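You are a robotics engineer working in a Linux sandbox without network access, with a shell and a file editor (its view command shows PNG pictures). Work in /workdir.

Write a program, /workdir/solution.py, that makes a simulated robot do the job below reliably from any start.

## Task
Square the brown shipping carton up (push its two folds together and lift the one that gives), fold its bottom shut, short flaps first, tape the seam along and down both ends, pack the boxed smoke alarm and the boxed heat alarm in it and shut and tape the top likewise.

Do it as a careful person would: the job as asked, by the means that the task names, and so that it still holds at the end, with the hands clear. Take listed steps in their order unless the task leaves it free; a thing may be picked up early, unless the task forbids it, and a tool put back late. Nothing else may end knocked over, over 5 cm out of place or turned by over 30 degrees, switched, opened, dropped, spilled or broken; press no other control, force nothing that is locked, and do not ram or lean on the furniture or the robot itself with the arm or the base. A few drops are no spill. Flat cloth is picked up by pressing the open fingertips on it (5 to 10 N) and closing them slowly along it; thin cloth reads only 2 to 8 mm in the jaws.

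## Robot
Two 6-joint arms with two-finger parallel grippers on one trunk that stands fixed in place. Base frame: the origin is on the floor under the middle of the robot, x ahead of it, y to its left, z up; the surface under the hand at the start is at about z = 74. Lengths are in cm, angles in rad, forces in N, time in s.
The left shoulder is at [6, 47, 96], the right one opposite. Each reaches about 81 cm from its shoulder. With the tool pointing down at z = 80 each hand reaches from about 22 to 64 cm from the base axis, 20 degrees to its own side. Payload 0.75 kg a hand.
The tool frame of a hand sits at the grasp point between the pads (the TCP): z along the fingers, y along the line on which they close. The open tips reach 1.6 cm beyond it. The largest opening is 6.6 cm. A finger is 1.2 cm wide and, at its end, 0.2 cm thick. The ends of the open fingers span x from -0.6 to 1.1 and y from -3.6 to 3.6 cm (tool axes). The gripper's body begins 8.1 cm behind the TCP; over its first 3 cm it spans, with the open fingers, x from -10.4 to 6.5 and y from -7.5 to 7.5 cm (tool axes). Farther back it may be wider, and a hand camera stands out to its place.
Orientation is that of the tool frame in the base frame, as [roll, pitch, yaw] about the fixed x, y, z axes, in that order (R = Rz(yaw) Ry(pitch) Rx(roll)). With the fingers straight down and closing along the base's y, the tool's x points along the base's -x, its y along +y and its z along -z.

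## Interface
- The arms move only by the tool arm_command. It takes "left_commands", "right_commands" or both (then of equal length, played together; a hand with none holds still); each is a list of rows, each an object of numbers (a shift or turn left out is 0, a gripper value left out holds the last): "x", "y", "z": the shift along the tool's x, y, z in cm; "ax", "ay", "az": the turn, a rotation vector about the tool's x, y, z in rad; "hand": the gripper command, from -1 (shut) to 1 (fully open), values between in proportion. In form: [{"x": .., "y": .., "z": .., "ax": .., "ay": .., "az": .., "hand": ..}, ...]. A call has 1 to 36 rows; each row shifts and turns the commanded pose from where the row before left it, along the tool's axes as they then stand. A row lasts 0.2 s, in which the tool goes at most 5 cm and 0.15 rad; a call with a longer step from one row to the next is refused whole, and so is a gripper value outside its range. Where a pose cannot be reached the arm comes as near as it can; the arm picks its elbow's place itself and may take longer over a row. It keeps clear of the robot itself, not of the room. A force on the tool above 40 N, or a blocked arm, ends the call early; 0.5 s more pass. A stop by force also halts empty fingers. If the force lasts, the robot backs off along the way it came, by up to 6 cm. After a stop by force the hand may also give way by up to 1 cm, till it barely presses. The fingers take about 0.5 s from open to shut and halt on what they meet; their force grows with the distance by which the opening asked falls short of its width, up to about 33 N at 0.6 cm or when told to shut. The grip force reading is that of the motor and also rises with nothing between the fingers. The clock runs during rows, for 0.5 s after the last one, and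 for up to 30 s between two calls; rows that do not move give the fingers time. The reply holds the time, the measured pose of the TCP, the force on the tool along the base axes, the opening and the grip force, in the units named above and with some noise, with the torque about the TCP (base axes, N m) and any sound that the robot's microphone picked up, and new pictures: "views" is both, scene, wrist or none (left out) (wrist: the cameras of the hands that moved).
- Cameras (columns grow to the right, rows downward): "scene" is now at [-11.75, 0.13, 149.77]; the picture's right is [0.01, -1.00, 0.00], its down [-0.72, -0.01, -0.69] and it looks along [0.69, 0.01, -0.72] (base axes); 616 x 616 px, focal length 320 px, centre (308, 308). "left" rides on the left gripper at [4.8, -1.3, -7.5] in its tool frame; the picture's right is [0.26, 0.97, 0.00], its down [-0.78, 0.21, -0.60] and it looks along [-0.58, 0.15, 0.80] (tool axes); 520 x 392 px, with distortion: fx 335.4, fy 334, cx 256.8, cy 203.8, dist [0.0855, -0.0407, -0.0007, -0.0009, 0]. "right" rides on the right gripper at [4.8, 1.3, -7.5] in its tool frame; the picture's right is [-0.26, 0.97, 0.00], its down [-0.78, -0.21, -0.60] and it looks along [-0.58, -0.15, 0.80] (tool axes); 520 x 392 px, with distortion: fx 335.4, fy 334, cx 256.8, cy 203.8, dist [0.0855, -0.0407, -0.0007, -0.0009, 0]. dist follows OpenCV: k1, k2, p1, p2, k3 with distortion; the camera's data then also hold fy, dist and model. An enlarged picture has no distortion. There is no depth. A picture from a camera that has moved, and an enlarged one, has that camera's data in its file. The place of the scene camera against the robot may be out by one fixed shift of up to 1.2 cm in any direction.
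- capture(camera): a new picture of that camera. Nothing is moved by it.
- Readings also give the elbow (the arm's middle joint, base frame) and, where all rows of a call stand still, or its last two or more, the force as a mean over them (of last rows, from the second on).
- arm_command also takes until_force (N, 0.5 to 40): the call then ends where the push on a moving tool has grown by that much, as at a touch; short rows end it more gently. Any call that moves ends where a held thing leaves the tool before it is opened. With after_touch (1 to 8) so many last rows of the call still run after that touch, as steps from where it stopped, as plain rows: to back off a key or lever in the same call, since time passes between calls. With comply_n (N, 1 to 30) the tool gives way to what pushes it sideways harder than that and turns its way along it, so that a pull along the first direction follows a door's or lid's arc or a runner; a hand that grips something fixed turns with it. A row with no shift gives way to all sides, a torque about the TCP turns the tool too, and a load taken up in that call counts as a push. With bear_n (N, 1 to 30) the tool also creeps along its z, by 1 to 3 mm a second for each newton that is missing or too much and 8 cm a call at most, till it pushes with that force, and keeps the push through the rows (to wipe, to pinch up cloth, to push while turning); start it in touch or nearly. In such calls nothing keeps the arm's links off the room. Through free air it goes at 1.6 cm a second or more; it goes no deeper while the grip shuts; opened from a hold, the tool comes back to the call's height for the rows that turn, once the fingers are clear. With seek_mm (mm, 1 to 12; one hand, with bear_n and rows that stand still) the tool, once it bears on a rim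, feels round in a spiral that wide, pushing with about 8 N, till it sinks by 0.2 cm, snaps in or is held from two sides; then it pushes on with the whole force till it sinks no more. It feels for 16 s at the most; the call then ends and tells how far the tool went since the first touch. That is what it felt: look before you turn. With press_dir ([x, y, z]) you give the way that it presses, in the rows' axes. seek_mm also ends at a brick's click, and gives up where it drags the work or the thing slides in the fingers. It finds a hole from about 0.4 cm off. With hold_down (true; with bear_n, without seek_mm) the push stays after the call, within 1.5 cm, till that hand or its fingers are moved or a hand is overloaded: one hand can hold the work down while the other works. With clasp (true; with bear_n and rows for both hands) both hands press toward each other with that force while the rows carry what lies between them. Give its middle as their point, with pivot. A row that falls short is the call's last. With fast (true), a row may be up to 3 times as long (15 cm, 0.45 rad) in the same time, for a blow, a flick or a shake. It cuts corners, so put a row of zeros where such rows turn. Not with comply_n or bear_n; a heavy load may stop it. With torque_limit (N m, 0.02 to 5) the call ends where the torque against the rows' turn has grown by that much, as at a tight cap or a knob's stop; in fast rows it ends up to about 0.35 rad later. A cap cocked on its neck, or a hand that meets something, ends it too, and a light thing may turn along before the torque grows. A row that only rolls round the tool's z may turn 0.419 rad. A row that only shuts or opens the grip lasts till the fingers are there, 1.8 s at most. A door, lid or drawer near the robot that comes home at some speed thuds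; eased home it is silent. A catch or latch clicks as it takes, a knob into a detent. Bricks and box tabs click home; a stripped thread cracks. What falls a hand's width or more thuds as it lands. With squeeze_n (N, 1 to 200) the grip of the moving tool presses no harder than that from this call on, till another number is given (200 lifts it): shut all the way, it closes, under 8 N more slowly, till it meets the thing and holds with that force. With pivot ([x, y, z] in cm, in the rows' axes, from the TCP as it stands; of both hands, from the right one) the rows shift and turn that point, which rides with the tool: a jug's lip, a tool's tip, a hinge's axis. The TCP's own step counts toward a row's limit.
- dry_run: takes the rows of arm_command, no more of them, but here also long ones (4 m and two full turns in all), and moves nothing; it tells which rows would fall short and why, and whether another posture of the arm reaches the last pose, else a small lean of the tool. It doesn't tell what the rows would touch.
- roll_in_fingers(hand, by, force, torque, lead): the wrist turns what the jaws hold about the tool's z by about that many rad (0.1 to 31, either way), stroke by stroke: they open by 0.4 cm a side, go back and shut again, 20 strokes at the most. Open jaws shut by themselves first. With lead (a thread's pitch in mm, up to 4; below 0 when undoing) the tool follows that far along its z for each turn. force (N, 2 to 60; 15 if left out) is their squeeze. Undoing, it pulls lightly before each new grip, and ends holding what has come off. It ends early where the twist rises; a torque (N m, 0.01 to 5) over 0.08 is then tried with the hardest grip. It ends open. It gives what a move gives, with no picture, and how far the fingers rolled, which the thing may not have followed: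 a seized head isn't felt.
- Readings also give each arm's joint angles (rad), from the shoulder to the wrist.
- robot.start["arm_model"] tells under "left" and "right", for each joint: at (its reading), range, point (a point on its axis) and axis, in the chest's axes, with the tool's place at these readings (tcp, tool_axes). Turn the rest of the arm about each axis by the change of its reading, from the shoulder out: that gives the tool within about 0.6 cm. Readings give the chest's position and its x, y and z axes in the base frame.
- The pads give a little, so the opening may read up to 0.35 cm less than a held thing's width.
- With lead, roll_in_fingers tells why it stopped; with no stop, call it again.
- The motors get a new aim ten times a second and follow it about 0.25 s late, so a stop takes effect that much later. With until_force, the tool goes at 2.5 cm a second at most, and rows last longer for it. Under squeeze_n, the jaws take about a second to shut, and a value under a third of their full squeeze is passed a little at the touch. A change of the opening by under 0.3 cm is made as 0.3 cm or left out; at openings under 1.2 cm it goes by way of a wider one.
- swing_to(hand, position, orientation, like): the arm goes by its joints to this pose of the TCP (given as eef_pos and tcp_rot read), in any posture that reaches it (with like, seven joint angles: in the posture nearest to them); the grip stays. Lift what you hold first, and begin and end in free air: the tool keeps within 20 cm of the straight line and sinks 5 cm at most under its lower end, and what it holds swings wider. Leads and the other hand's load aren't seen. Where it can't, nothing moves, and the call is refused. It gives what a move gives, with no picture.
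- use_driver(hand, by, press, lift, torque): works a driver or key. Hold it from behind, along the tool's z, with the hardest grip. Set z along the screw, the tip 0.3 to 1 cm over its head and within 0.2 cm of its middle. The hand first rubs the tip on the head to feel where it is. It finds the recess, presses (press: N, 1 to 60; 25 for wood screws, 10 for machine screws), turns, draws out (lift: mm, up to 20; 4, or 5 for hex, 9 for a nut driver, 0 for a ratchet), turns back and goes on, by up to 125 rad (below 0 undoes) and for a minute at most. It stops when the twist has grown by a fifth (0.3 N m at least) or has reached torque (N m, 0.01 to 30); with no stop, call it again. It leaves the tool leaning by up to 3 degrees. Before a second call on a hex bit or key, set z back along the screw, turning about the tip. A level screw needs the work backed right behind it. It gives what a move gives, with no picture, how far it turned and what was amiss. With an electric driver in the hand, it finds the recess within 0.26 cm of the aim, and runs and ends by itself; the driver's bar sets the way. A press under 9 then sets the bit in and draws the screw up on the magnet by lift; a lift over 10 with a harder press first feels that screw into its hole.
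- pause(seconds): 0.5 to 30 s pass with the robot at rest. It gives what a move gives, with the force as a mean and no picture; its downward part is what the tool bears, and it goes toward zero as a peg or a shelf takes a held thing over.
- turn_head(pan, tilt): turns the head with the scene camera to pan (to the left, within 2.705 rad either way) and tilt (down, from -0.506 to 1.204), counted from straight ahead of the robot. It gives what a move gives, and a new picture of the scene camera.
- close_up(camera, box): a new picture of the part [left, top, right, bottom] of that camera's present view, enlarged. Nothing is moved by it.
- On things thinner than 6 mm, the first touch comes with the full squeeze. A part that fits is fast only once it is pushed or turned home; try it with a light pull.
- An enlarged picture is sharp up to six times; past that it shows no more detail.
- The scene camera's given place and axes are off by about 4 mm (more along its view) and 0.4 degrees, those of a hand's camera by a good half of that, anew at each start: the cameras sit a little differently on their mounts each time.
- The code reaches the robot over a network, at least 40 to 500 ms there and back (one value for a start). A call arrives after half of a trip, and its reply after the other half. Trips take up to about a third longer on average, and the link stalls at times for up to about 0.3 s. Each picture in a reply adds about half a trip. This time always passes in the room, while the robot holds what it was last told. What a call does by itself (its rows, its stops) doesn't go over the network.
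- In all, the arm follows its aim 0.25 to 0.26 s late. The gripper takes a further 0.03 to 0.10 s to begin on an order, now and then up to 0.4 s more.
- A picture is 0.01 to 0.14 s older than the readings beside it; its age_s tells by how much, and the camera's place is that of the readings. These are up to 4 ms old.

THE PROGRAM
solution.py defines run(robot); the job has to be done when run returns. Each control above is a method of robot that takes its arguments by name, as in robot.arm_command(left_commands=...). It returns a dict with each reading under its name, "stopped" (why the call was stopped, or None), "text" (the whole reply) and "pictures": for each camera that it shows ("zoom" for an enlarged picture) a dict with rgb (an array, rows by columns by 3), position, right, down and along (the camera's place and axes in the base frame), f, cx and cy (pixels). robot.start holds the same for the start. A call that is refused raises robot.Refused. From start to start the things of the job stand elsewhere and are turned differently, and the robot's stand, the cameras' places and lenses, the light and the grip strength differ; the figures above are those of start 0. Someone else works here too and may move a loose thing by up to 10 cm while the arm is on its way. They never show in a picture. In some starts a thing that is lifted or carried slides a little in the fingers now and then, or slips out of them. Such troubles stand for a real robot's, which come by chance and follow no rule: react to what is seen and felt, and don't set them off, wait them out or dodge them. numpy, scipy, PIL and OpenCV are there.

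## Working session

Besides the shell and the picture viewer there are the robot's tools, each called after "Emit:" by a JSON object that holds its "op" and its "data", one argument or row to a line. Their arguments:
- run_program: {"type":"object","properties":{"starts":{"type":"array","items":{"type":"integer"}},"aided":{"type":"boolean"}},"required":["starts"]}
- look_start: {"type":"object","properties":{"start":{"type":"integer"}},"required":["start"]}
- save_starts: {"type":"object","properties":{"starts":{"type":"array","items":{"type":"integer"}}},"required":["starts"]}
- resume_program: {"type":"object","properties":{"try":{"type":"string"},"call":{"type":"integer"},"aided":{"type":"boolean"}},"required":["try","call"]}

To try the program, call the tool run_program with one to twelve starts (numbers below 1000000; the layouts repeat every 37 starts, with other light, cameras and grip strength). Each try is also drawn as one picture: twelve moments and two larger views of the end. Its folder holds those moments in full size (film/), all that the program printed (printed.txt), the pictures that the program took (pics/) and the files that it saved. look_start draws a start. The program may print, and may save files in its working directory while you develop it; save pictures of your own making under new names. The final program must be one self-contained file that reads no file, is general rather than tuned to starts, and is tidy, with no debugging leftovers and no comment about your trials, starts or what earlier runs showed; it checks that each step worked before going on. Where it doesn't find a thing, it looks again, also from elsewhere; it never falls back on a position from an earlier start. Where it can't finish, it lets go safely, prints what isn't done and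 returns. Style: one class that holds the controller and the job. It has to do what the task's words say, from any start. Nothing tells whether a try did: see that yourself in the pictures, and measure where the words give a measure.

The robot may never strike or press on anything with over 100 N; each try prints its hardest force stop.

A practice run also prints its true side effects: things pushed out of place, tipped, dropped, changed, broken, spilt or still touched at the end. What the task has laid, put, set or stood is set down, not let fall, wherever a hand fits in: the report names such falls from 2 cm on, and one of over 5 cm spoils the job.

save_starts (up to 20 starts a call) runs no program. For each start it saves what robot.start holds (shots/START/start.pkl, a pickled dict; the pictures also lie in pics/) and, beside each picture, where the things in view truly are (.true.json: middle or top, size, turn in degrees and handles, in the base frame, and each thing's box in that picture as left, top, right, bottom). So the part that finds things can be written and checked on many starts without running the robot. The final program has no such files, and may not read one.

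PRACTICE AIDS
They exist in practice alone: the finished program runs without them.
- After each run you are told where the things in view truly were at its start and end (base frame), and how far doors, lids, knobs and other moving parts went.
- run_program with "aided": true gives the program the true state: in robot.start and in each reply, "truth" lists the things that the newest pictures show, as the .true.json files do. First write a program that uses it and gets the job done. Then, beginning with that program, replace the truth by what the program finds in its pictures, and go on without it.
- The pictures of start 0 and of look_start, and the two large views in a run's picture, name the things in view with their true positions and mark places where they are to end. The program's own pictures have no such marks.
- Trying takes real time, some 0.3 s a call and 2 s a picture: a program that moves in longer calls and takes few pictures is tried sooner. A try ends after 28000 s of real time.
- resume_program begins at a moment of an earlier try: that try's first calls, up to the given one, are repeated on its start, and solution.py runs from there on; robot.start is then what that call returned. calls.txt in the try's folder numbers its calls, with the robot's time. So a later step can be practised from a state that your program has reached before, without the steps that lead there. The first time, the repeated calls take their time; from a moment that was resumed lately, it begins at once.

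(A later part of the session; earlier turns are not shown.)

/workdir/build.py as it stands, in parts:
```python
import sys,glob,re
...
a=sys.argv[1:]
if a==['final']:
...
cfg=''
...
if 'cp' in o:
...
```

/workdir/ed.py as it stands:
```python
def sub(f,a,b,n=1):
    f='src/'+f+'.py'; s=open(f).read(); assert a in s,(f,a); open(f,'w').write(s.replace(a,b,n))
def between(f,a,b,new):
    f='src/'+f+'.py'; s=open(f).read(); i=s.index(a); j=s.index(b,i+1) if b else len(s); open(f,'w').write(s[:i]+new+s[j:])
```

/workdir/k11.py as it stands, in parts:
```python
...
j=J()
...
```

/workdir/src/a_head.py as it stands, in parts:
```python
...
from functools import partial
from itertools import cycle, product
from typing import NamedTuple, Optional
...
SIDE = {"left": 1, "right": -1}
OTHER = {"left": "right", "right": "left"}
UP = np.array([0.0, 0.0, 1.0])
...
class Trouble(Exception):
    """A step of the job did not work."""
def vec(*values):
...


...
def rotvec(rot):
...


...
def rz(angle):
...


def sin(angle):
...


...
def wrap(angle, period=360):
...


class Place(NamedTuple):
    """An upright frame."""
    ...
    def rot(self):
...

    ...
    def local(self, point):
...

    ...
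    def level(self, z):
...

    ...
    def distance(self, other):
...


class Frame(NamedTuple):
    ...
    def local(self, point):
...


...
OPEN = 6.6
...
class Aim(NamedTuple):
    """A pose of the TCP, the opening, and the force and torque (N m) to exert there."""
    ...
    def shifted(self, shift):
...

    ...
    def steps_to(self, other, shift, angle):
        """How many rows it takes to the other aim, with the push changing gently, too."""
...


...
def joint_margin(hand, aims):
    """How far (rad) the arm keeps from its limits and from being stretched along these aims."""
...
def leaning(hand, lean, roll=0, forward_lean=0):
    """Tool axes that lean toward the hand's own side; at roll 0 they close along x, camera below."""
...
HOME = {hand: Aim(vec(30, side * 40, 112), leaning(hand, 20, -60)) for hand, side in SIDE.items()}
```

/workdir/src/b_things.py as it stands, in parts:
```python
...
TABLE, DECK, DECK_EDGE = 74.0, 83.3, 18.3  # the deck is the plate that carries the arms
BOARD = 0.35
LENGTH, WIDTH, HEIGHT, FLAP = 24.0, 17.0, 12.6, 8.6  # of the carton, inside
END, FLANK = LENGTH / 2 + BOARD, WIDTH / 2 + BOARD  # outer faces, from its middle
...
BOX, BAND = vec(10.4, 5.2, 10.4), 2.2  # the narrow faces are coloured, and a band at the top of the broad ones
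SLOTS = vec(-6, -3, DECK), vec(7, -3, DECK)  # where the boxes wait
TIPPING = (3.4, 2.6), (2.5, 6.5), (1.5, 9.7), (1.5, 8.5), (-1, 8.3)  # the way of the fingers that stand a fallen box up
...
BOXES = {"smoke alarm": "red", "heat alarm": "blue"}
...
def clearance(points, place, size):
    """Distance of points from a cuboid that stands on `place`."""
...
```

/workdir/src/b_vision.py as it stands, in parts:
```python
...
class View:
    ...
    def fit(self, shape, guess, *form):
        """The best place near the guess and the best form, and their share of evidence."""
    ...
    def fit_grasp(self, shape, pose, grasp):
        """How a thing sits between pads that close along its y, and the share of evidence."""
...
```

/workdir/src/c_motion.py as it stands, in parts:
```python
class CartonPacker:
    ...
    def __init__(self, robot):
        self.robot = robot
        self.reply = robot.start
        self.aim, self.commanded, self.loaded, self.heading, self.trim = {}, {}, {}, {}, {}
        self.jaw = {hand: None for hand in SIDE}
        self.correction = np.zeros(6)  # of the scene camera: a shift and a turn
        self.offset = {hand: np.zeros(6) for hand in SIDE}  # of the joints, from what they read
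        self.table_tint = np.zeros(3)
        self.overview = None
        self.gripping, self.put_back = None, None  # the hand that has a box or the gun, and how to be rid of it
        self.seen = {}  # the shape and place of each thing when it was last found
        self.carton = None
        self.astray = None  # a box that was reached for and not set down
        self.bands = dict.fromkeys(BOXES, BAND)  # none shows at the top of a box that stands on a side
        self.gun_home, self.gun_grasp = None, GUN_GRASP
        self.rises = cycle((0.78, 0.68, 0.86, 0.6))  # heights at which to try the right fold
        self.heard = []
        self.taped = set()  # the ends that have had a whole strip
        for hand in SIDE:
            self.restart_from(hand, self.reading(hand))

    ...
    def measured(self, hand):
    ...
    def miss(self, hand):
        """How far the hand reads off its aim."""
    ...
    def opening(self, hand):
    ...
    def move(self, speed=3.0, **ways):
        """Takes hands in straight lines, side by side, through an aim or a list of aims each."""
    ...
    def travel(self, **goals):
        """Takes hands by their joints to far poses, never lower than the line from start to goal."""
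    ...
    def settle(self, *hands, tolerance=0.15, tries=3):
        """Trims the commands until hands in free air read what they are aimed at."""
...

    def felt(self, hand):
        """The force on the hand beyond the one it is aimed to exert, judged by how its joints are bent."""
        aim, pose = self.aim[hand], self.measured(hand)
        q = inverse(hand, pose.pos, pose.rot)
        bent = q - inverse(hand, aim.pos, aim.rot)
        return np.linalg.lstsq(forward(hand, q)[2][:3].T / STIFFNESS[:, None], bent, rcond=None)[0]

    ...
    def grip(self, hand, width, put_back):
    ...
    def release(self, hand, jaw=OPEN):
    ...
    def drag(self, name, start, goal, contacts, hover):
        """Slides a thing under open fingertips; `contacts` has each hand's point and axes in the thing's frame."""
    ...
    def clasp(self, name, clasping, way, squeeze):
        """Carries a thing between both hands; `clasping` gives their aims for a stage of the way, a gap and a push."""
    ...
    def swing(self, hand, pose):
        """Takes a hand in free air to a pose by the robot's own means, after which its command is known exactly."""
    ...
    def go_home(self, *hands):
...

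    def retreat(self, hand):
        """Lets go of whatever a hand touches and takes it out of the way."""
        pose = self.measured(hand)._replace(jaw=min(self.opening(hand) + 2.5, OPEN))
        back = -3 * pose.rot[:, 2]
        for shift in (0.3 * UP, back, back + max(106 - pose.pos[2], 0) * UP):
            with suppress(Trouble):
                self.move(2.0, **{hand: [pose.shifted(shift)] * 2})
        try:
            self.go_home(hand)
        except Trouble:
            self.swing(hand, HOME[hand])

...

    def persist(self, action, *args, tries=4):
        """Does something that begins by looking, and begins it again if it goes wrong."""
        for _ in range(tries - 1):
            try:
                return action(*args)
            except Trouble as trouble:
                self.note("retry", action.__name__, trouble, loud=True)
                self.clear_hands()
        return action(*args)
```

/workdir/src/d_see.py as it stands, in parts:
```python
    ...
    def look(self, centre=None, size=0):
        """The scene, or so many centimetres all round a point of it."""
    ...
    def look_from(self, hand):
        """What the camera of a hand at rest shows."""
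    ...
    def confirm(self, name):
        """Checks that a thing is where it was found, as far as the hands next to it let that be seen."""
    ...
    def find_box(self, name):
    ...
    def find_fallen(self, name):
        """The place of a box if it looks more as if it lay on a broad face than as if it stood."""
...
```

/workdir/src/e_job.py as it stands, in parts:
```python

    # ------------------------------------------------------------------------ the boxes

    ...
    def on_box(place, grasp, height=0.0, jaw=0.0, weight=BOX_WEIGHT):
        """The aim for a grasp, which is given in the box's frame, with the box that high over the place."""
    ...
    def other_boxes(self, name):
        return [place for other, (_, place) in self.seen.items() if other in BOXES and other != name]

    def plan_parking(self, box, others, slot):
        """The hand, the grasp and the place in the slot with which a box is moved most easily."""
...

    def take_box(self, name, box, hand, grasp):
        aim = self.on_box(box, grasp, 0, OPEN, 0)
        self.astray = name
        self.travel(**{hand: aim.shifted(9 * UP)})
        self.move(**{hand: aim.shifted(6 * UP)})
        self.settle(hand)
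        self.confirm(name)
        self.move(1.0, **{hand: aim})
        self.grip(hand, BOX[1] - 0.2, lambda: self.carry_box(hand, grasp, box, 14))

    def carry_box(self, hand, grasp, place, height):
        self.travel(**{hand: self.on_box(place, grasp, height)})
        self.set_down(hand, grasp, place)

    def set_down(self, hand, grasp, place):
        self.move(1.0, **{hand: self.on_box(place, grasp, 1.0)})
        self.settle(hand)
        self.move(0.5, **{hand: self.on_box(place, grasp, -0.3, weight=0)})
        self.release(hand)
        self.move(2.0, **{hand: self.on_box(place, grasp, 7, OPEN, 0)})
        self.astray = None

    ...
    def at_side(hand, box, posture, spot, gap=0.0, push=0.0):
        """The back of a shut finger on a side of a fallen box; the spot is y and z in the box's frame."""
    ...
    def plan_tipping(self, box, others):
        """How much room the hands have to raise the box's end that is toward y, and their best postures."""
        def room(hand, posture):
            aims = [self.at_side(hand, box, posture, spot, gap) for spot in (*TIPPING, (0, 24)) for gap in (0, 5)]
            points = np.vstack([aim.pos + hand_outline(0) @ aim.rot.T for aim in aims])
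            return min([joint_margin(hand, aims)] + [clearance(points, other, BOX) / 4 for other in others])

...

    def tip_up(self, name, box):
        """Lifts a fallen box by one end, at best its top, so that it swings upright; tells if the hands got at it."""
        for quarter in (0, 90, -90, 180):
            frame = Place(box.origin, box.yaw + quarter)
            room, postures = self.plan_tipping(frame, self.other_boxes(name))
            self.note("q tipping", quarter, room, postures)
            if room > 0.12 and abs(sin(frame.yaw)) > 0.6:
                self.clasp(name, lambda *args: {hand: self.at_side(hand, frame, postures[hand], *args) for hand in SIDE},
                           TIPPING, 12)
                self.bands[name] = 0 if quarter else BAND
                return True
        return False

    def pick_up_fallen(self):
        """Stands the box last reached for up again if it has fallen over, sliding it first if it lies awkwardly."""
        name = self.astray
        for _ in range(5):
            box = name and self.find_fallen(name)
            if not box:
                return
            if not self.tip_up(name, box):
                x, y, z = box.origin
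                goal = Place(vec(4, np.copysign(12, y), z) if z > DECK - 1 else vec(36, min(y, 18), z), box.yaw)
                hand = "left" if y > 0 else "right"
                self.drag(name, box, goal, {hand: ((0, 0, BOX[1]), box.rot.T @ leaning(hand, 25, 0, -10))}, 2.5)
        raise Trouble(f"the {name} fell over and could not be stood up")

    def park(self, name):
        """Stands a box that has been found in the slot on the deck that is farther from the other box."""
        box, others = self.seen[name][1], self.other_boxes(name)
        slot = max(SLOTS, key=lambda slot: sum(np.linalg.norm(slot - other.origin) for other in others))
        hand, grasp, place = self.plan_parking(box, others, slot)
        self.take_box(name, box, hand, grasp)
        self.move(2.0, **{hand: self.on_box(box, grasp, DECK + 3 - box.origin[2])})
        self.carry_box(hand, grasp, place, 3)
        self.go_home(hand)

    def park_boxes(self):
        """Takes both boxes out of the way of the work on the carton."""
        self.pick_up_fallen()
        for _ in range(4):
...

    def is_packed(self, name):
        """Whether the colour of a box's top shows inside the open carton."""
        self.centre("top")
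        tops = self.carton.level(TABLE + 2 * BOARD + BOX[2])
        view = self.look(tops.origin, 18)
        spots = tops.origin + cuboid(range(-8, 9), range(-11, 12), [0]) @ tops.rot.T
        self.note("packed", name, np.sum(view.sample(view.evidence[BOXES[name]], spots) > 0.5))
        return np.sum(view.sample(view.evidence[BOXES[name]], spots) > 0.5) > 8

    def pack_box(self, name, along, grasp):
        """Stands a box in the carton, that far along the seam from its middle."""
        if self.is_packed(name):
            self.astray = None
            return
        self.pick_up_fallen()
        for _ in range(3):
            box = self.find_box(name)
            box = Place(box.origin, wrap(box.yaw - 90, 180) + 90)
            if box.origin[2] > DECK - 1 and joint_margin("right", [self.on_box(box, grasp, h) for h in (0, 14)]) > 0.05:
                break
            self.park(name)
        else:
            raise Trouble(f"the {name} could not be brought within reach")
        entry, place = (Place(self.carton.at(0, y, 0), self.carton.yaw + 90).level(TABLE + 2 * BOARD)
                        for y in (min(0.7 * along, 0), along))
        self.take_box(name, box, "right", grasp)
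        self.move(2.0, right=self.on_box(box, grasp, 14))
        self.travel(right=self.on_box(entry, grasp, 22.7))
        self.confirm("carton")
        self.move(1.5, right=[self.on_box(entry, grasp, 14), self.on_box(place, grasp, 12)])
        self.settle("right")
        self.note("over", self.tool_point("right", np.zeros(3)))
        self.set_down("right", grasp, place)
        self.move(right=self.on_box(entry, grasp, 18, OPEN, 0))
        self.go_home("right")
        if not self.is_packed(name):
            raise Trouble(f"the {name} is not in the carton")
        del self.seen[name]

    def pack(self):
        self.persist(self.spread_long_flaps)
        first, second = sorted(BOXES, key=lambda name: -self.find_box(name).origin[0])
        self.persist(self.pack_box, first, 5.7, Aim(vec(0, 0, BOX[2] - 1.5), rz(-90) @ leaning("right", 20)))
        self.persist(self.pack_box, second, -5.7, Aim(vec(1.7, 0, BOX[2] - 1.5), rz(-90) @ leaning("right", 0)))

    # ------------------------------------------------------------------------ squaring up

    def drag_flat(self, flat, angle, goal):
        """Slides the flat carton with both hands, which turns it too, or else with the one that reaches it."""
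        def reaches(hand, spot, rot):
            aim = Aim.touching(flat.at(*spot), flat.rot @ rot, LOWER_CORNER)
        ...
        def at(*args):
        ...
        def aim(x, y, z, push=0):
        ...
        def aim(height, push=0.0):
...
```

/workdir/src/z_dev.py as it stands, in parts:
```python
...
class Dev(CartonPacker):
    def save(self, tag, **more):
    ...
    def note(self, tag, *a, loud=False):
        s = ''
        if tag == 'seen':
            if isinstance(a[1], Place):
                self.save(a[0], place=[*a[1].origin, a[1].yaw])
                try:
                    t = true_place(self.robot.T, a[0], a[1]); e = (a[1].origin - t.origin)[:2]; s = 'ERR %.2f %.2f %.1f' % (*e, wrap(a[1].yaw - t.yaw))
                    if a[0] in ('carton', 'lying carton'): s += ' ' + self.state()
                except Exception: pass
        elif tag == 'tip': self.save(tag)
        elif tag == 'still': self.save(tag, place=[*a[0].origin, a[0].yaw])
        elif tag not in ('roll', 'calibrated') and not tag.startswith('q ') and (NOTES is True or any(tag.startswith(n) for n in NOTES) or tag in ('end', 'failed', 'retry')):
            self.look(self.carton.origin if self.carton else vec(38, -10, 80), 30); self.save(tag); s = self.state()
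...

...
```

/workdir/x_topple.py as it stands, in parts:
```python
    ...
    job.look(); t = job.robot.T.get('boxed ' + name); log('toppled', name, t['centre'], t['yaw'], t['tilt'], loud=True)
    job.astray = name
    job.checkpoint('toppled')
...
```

```bash
cd /workdir && python3 - <<'E'
import sys; sys.path.insert(0,'/workdir')
from ed import *
between('e_job','    def take_box(','    def carry_box(','''    def take_box(self, name, box, hand, grasp):
        """Takes a box, aiming by the hand's own camera at the last; gives the place that it had."""
        self.astray = name
        self.travel(**{hand: self.on_box(box, grasp, 9, OPEN, 0)})
        self.move(**{hand: self.on_box(box, grasp, 6, OPEN, 0)})
        self.settle(hand)
        place, share = self.look_from(hand).fit(self.seen[name][0], box)
        self.note("q wrist", box.local(place.origin), place.yaw - box.yaw, share)
        if share < 0.4 or place.distance(box) > 3 or abs(place.yaw - box.yaw) > 15:
            raise Trouble(f"the {name} has been moved")
        self.move(1.0, **{hand: self.on_box(place, grasp, 4.5, OPEN, 0)})
        self.settle(hand)
        self.move(1.0, **{hand: self.on_box(place, grasp, 0, OPEN, 0)})
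        self.check_arrival(hand)
        self.grip(hand, BOX[1] - 0.2, lambda: self.carry_box(hand, grasp, place, 14))
        return place

''')
between('e_job','    def set_down(','        self.release(hand)','''    def set_down(self, hand, grasp, place):
        self.move(1.0, **{hand: self.on_box(place, grasp, 1.0)})
        self.check_arrival(hand)
        self.settle(hand)
        self.move(0.5, **{hand: self.on_box(place, grasp, -0.3, weight=0)})
''')
sub('c_motion','    def felt(self, hand):','''    def check_arrival(self, hand):
        self.note("q arrival", self.miss(hand))
        if self.miss(hand)[2] > 1.2:
            raise Trouble(f"the {hand} hand came down on something")

    def felt(self, hand):''')
sub('e_job','''        self.take_box(name, box, hand, grasp)
        self.move(2.0, **{hand: self.on_box(box, grasp, DECK''','''        box = self.take_box(name, box, hand, grasp)
        self.move(2.0, **{hand: self.on_box(box, grasp, DECK''')
sub('e_job','''        self.take_box(name, box, "right", grasp)
        self.move(2.0, right=self.on_box(box, grasp, 14))
        self.travel(right=self.on_box(entry, grasp, 22.7))
        self.confirm("carton")
''','''        box = self.take_box(name, box, "right", grasp)
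        self.move(2.0, right=self.on_box(box, grasp, 14))
        self.travel(right=self.on_box(entry, grasp, 22.7))
        grasp = self.measure_box(name, grasp)
        self.confirm("carton")
''')
sub('e_job','    def pack_box(','''    def measure_box(self, name, grasp):
        """How a box sits in the right hand, which took it with that grasp."""
        view = self.look(self.aim["right"].pos - 3 * UP, 13)
        held, share = view.fit_grasp(self.seen[name][0], self.measured("right"), grasp)
        self.note("box held", held.pos - grasp.pos, np.degrees(rotvec(held.rot @ grasp.rot.T)), share)
        if share < 0.2 or held.steps_to(grasp, 1.8, 0.15) > 1:
            raise Trouble(f"the {name} has slid in the fingers")
        return held

    def pack_box(''')
between('c_motion','    def retreat(self, hand):','    def persist(','''    def rise(self, hand, pose, level):
        """Takes a hand up from a pose to that level, or as far as its arm reaches."""
        way = [pose.shifted(height * UP) for height in np.arange(0, max(level - pose.pos[2], 5), 2)]
        with suppress(Trouble):
            self.move(2.5, **{hand: way[:1] + list(takewhile(lambda aim: joint_margin(hand, [aim]) > -0.05, way))})

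    def retreat(self, hand):
        """Lets go of whatever a hand touches and takes it out of the way."""
        pose = self.measured(hand)._replace(jaw=min(self.opening(hand) + 2.5, OPEN))
        back = -3 * pose.rot[:, 2]
        for shift in (0.3 * UP, back):
            with suppress(Trouble):
                self.move(2.0, **{hand: [pose.shifted(shift)] * 2})
        self.rise(hand, pose.shifted(back), 110)
        try:
            self.go_home(hand)
        except Trouble:
            self.swing(hand, HOME[hand])

    def clear_hands(self):
        """Puts back what is held and takes both hands out of the way."""
        holder = self.gripping
        if holder and self.opening(holder) > 1:
            self.rise(holder, self.measured(holder), 118)
            self.retreat(OTHER[holder])
            with suppress(Trouble):
                self.put_back()
        self.gripping = None
        for hand in SIDE:
            if np.linalg.norm(self.measured(hand).pos - HOME[hand].pos) > 3:
                self.retreat(hand)

''')
sub('a_head','import cycle, product','import cycle, product, takewhile')
sub('z_dev',"        elif tag == 'tip': self.save(tag)","        elif tag in ('tip', 'box held'): self.save(tag)")
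E
cat > k12.py <<'E'
exec(open('k11.py').read().split('P=np.vstack')[0])
np.set_printoptions(precision=2)
for cx,cy,yaw in((37.5,-5,0),(40.4,-4,5),(39,-2.5,-8),(35,-7,8)):
  C=Place(vec(cx,cy,TABLE),yaw)
  for along,grasp in((5.7, Aim(vec(0, 0, BOX[2] - 1.5), rz(-90) @ leaning("right", 20))),(-5.7, Aim(vec(1.7, 0, BOX[2] - 1.5), rz(-90) @ leaning("right", 0)))):
    print(cx,cy,along,[np.array([joint_margin('right',[j.on_box(Place(C.at(0,y,0),yaw+90).level(TABLE+.7),grasp,h)]) for h in(0,12,18,22.7,26,30)]) for y in(min(.7*along,0),along)])
E
python3 k12.py
```

```text
37.5 -5 5.7 [array([0.64, 0.79, 0.82, 0.73, 0.56, 0.26]), array([ 0.5 ,  0.63,  0.58,  0.32, -0.1 , -0.1 ])]
37.5 -5 -5.7 [array([ 0.55,  0.67,  0.52,  0.32, -0.1 , -0.1 ]), array([ 0.59,  0.72,  0.56,  0.38,  0.2 , -0.1 ])]
40.4 -4 5.7 [array([ 0.54,  0.68,  0.68,  0.47,  0.21, -0.1 ]), array([ 0.41,  0.5 ,  0.28, -0.1 , -0.1 , -0.1 ])]
40.4 -4 -5.7 [array([ 0.45,  0.54,  0.32, -0.1 , -0.1 , -0.1 ]), array([ 0.5 ,  0.6 ,  0.46,  0.06, -0.1 , -0.1 ])]
39 -2.5 5.7 [array([ 0.57,  0.71,  0.73,  0.55,  0.33, -0.1 ]), array([ 0.4 ,  0.49,  0.25, -0.1 , -0.1 , -0.1 ])]
39 -2.5 -5.7 [array([ 0.46,  0.55,  0.32, -0.1 , -0.1 , -0.1 ]), array([ 0.51,  0.62,  0.47,  0.15, -0.1 , -0.1 ])]
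35 -7 5.7 [array([0.68, 0.88, 0.91, 0.78, 0.66, 0.5 ]), array([ 0.6 ,  0.74,  0.76,  0.62,  0.44, -0.1 ])]
35 -7 -5.7 [array([ 0.64,  0.78,  0.6 ,  0.43,  0.29, -0.1 ]), array([0.68, 0.82, 0.63, 0.47, 0.33, 0.1 ])]
```

```bash
cd /workdir && python3 - <<'E'
import sys; sys.path.insert(0,'/workdir')
from ed import *
sub('c_motion','''        self.astray = None  # a box that was reached for and not set down
''','''        self.unpacked = list(BOXES)
        self.astray = set()  # the boxes that were reached for and not set down
''')
sub('e_job','''        return [place for other, (_, place) in self.seen.items() if other in BOXES and other != name]''','''        return [self.seen[other][1] for other in self.unpacked if other != name]''')
sub('e_job','        self.astray = name\n','        self.astray.add(name)\n')
sub('e_job','''OPEN, 0)})
        self.astray = None
''','''OPEN, 0)})
''')
sub('e_job','''            return min([joint_margin(hand, aims)] + [clearance(points, other, BOX) / 4 for other in others])''','''            gaps = [clearance(points, other, BOX) for other in others] + [clearance(points, *DECK_BLOCK) - 0.5]
            return min(joint_margin(hand, aims), min(gaps) / 4)''')
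sub('b_things','BOARD = 0.35\n','DECK_BLOCK = Place(vec(DECK_EDGE - 25, 0, TABLE), 0), vec(50, 140, DECK - TABLE)\nBOARD = 0.35\n')
between('e_job','    def tip_up(','    def is_packed(','''    def tip_up(self, name, box):
        """Lifts a fallen box by one end, at best its top, so that it swings upright; slides it if it lies awkwardly."""
        for quarter in (0, 90, -90, 180):
            frame = Place(box.origin, box.yaw + quarter)
            room, postures = self.plan_tipping(frame, self.other_boxes(name))
            self.note("q tipping", quarter, room, postures, loud=True)
            if room > 0.12 and abs(sin(frame.yaw)) > 0.6:
                self.bands[name] = 0 if quarter else BAND
                return self.clasp(name, lambda *args: {hand: self.at_side(hand, frame, postures[hand], *args)
                                                       for hand in SIDE}, TIPPING, 12)
        x, y, z = box.origin
        goal = Place(vec(4, np.copysign(12, y), z) if z > DECK - 1 else vec(38, min(y, 10), z), box.yaw)
        hand = "left" if y > 0 else "right"
        self.drag(name, box, goal, {hand: ((0, 0, BOX[1]), box.rot.T @ leaning(hand, 25, 0, -10))}, 2.5)

    def park(self, name):
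        """Stands a box that has been found in the slot on the deck that is farther from the other box."""
        box, others = self.seen[name][1], self.other_boxes(name)
        slot = max(SLOTS, key=lambda slot: sum(np.linalg.norm(slot - other.origin) for other in others))
        hand, grasp, place = self.plan_parking(box, others, slot)
        box = self.take_box(name, box, hand, grasp)
        self.move(2.0, **{hand: self.on_box(box, grasp, DECK + 3 - box.origin[2])})
        self.carry_box(hand, grasp, place, 3)
        self.go_home(hand)
        self.astray.remove(name)

    def park_boxes(self):
        """Sees to it that the boxes that are not yet packed stand in the slots, out of the way of the carton."""
        def is_parked(box):
            return abs(sin(box.yaw)) > 0.95 and min(np.linalg.norm(box.origin - slot) for slot in SLOTS) < 3

        def turn_of(name):
            x, _, z = boxes[name].origin
            return z < DECK - 1, name in fallen, x

        for _ in range(9):
            fallen = {name: box for name in self.astray if (box := self.find_fallen(name))}
            boxes = {name: fallen.get(name) or self.find_box(name) for name in self.unpacked}
            waiting = [name for name, box in boxes.items() if name in fallen or not is_parked(box)]
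            if not waiting:
                return
            name = min(waiting, key=turn_of)
            if name in fallen:
                self.tip_up(name, boxes[name])
            else:
                self.park(name)
        raise Trouble("the boxes could not be set aside")

''')
between('e_job','    def pack_box(','        entry, place =','''    def pack_box(self, name, along, grasp):
        """Stands a box in the carton, that far along the seam from its middle."""
        if self.is_packed(name):
            return
        self.park_boxes()
        box = self.seen[name][1]
        box = Place(box.origin, wrap(box.yaw - 90, 180) + 90)
''')
between('e_job','        del self.seen[name]','    # -------------------','''
    def pack(self):
        self.persist(self.spread_long_flaps)
        self.persist(self.park_boxes)
        for along, offset, lean in ((5.7, 0, 20), (-5.7, 1.7, 0)):
            name = max(self.unpacked, key=lambda name: self.seen[name][1].origin[0])
            self.persist(self.pack_box, name, along, Aim(vec(offset, 0, BOX[2] - 1.5), rz(-90) @ leaning("right", lean)))
            self.unpacked.remove(name)
            self.astray.discard(name)

''')
E
sed -i 's/job.astray = name/job.astray = {name}/' x_topple.py; sed -i '1i def custom(job):' x_topple.py; head -3 x_topple.py; grep -n "def pack_box" -A34 src/e_job.py; python3 --version; python3 build.py x=x_topple.py notes=x
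```

```text
def custom(job):
    job.get_ready()
    boxes = {n: job.find_box(n) for n in BOXES}
147:    def pack_box(self, name, along, grasp):
148-        """Stands a box in the carton, that far along the seam from its middle."""
149-        if self.is_packed(name):
150-            return
151-        self.park_boxes()
152-        box = self.seen[name][1]
153-        box = Place(box.origin, wrap(box.yaw - 90, 180) + 90)
154-        entry, place = (Place(self.carton.at(0, y, 0), self.carton.yaw + 90).level(TABLE + 2 * BOARD)
155-                        for y in (min(0.7 * along, 0), along))
156-        box = self.take_box(name, box, "right", grasp)
157-        self.move(2.0, right=self.on_box(box, grasp, 14))
158-        self.travel(right=self.on_box(entry, grasp, 22.7))
159-        grasp = self.measure_box(name, grasp)
160-        self.confirm("carton")
161-        self.move(1.5, right=[self.on_box(entry, grasp, 14), self.on_box(place, grasp, 12)])
162-        self.settle("right")
163-        self.note("over", self.tool_point("right", np.zeros(3)))
164-        self.set_down("right", grasp, place)
165-        self.move(right=self.on_box(entry, grasp, 18, OPEN, 0))
166-        self.go_home("right")
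167-        if not self.is_packed(name):
168-            raise Trouble(f"the {name} is not in the carton")
169-
170-    def pack(self):
171-        self.persist(self.spread_long_flaps)
172-        self.persist(self.park_boxes)
173-        for along, offset, lean in ((5.7, 0, 20), (-5.7, 1.7, 0)):
174-            name = max(self.unpacked, key=lambda name: self.seen[name][1].origin[0])
175-            self.persist(self.pack_box, name, along, Aim(vec(offset, 0, BOX[2] - 1.5), rz(-90) @ leaning("right", lean)))
176-            self.unpacked.remove(name)
177-            self.astray.discard(name)
178-
179-    # ------------------------------------------------------------------------ squaring up
180-
181-    def drag_flat(self, flat, angle, goal):
Python 3.13.15
```

```bash
cd /workdir && ls && wc -l src/*.py solution.py
```

```text
build.py
cart.py
col.py
col2.py
dopt.py
e1.py
e10.py
e11.py
e12.py
e13.py
e14.py
e15.py
e16.py
e17.py
e18.py
e19.py
e2.py
e20.py
e21.py
e22.py
e23.py
e24.py
e3.py
e4.py
e5.py
e6.py
e7.py
e8.py
e9.py
e9b.py
ed.py
fake.py
fitk.py
geo.py
grid.py
hv.py
k1.py
k10.py
k11.py
k12.py
k2.py
k3.py
k4.py
k5.py
k6.py
k7.py
k8.py
k9.py
lg.py
lib.py
m.png
m2.png
maps.py
mk.sh
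mont.py
o0.txt
o1.txt
pics
rl.py
runs
shots
side.py
solution.py
src
start0
t1.py
t2.py
t3.py
t4.py
t5.py
tab.py
tips.pkl
v10.py
v11.py
v12.py
v13.py
v14.py
v15.py
v16.py
v17.py
v18.py
v19.py
v2.py
v20.py
v21.py
v22.py
v3.py
v4.py
v5.py
v6.py
v7.py
v8.py
v9.py
vc.py
vc2.py
vs.py
vt.py
x.py
x1.py
x2.py
x3.py
x4.py
x5.py
x6.py
x7.py
x_clasp.py
x_topple.py
   215 src/a_head.py
    36 src/b_things.py
   193 src/b_vision.py
   285 src/c_motion.py
   150 src/d_see.py
   736 src/e_job.py
   122 src/z_dev.py
  1752 solution.py
  3489 total
```

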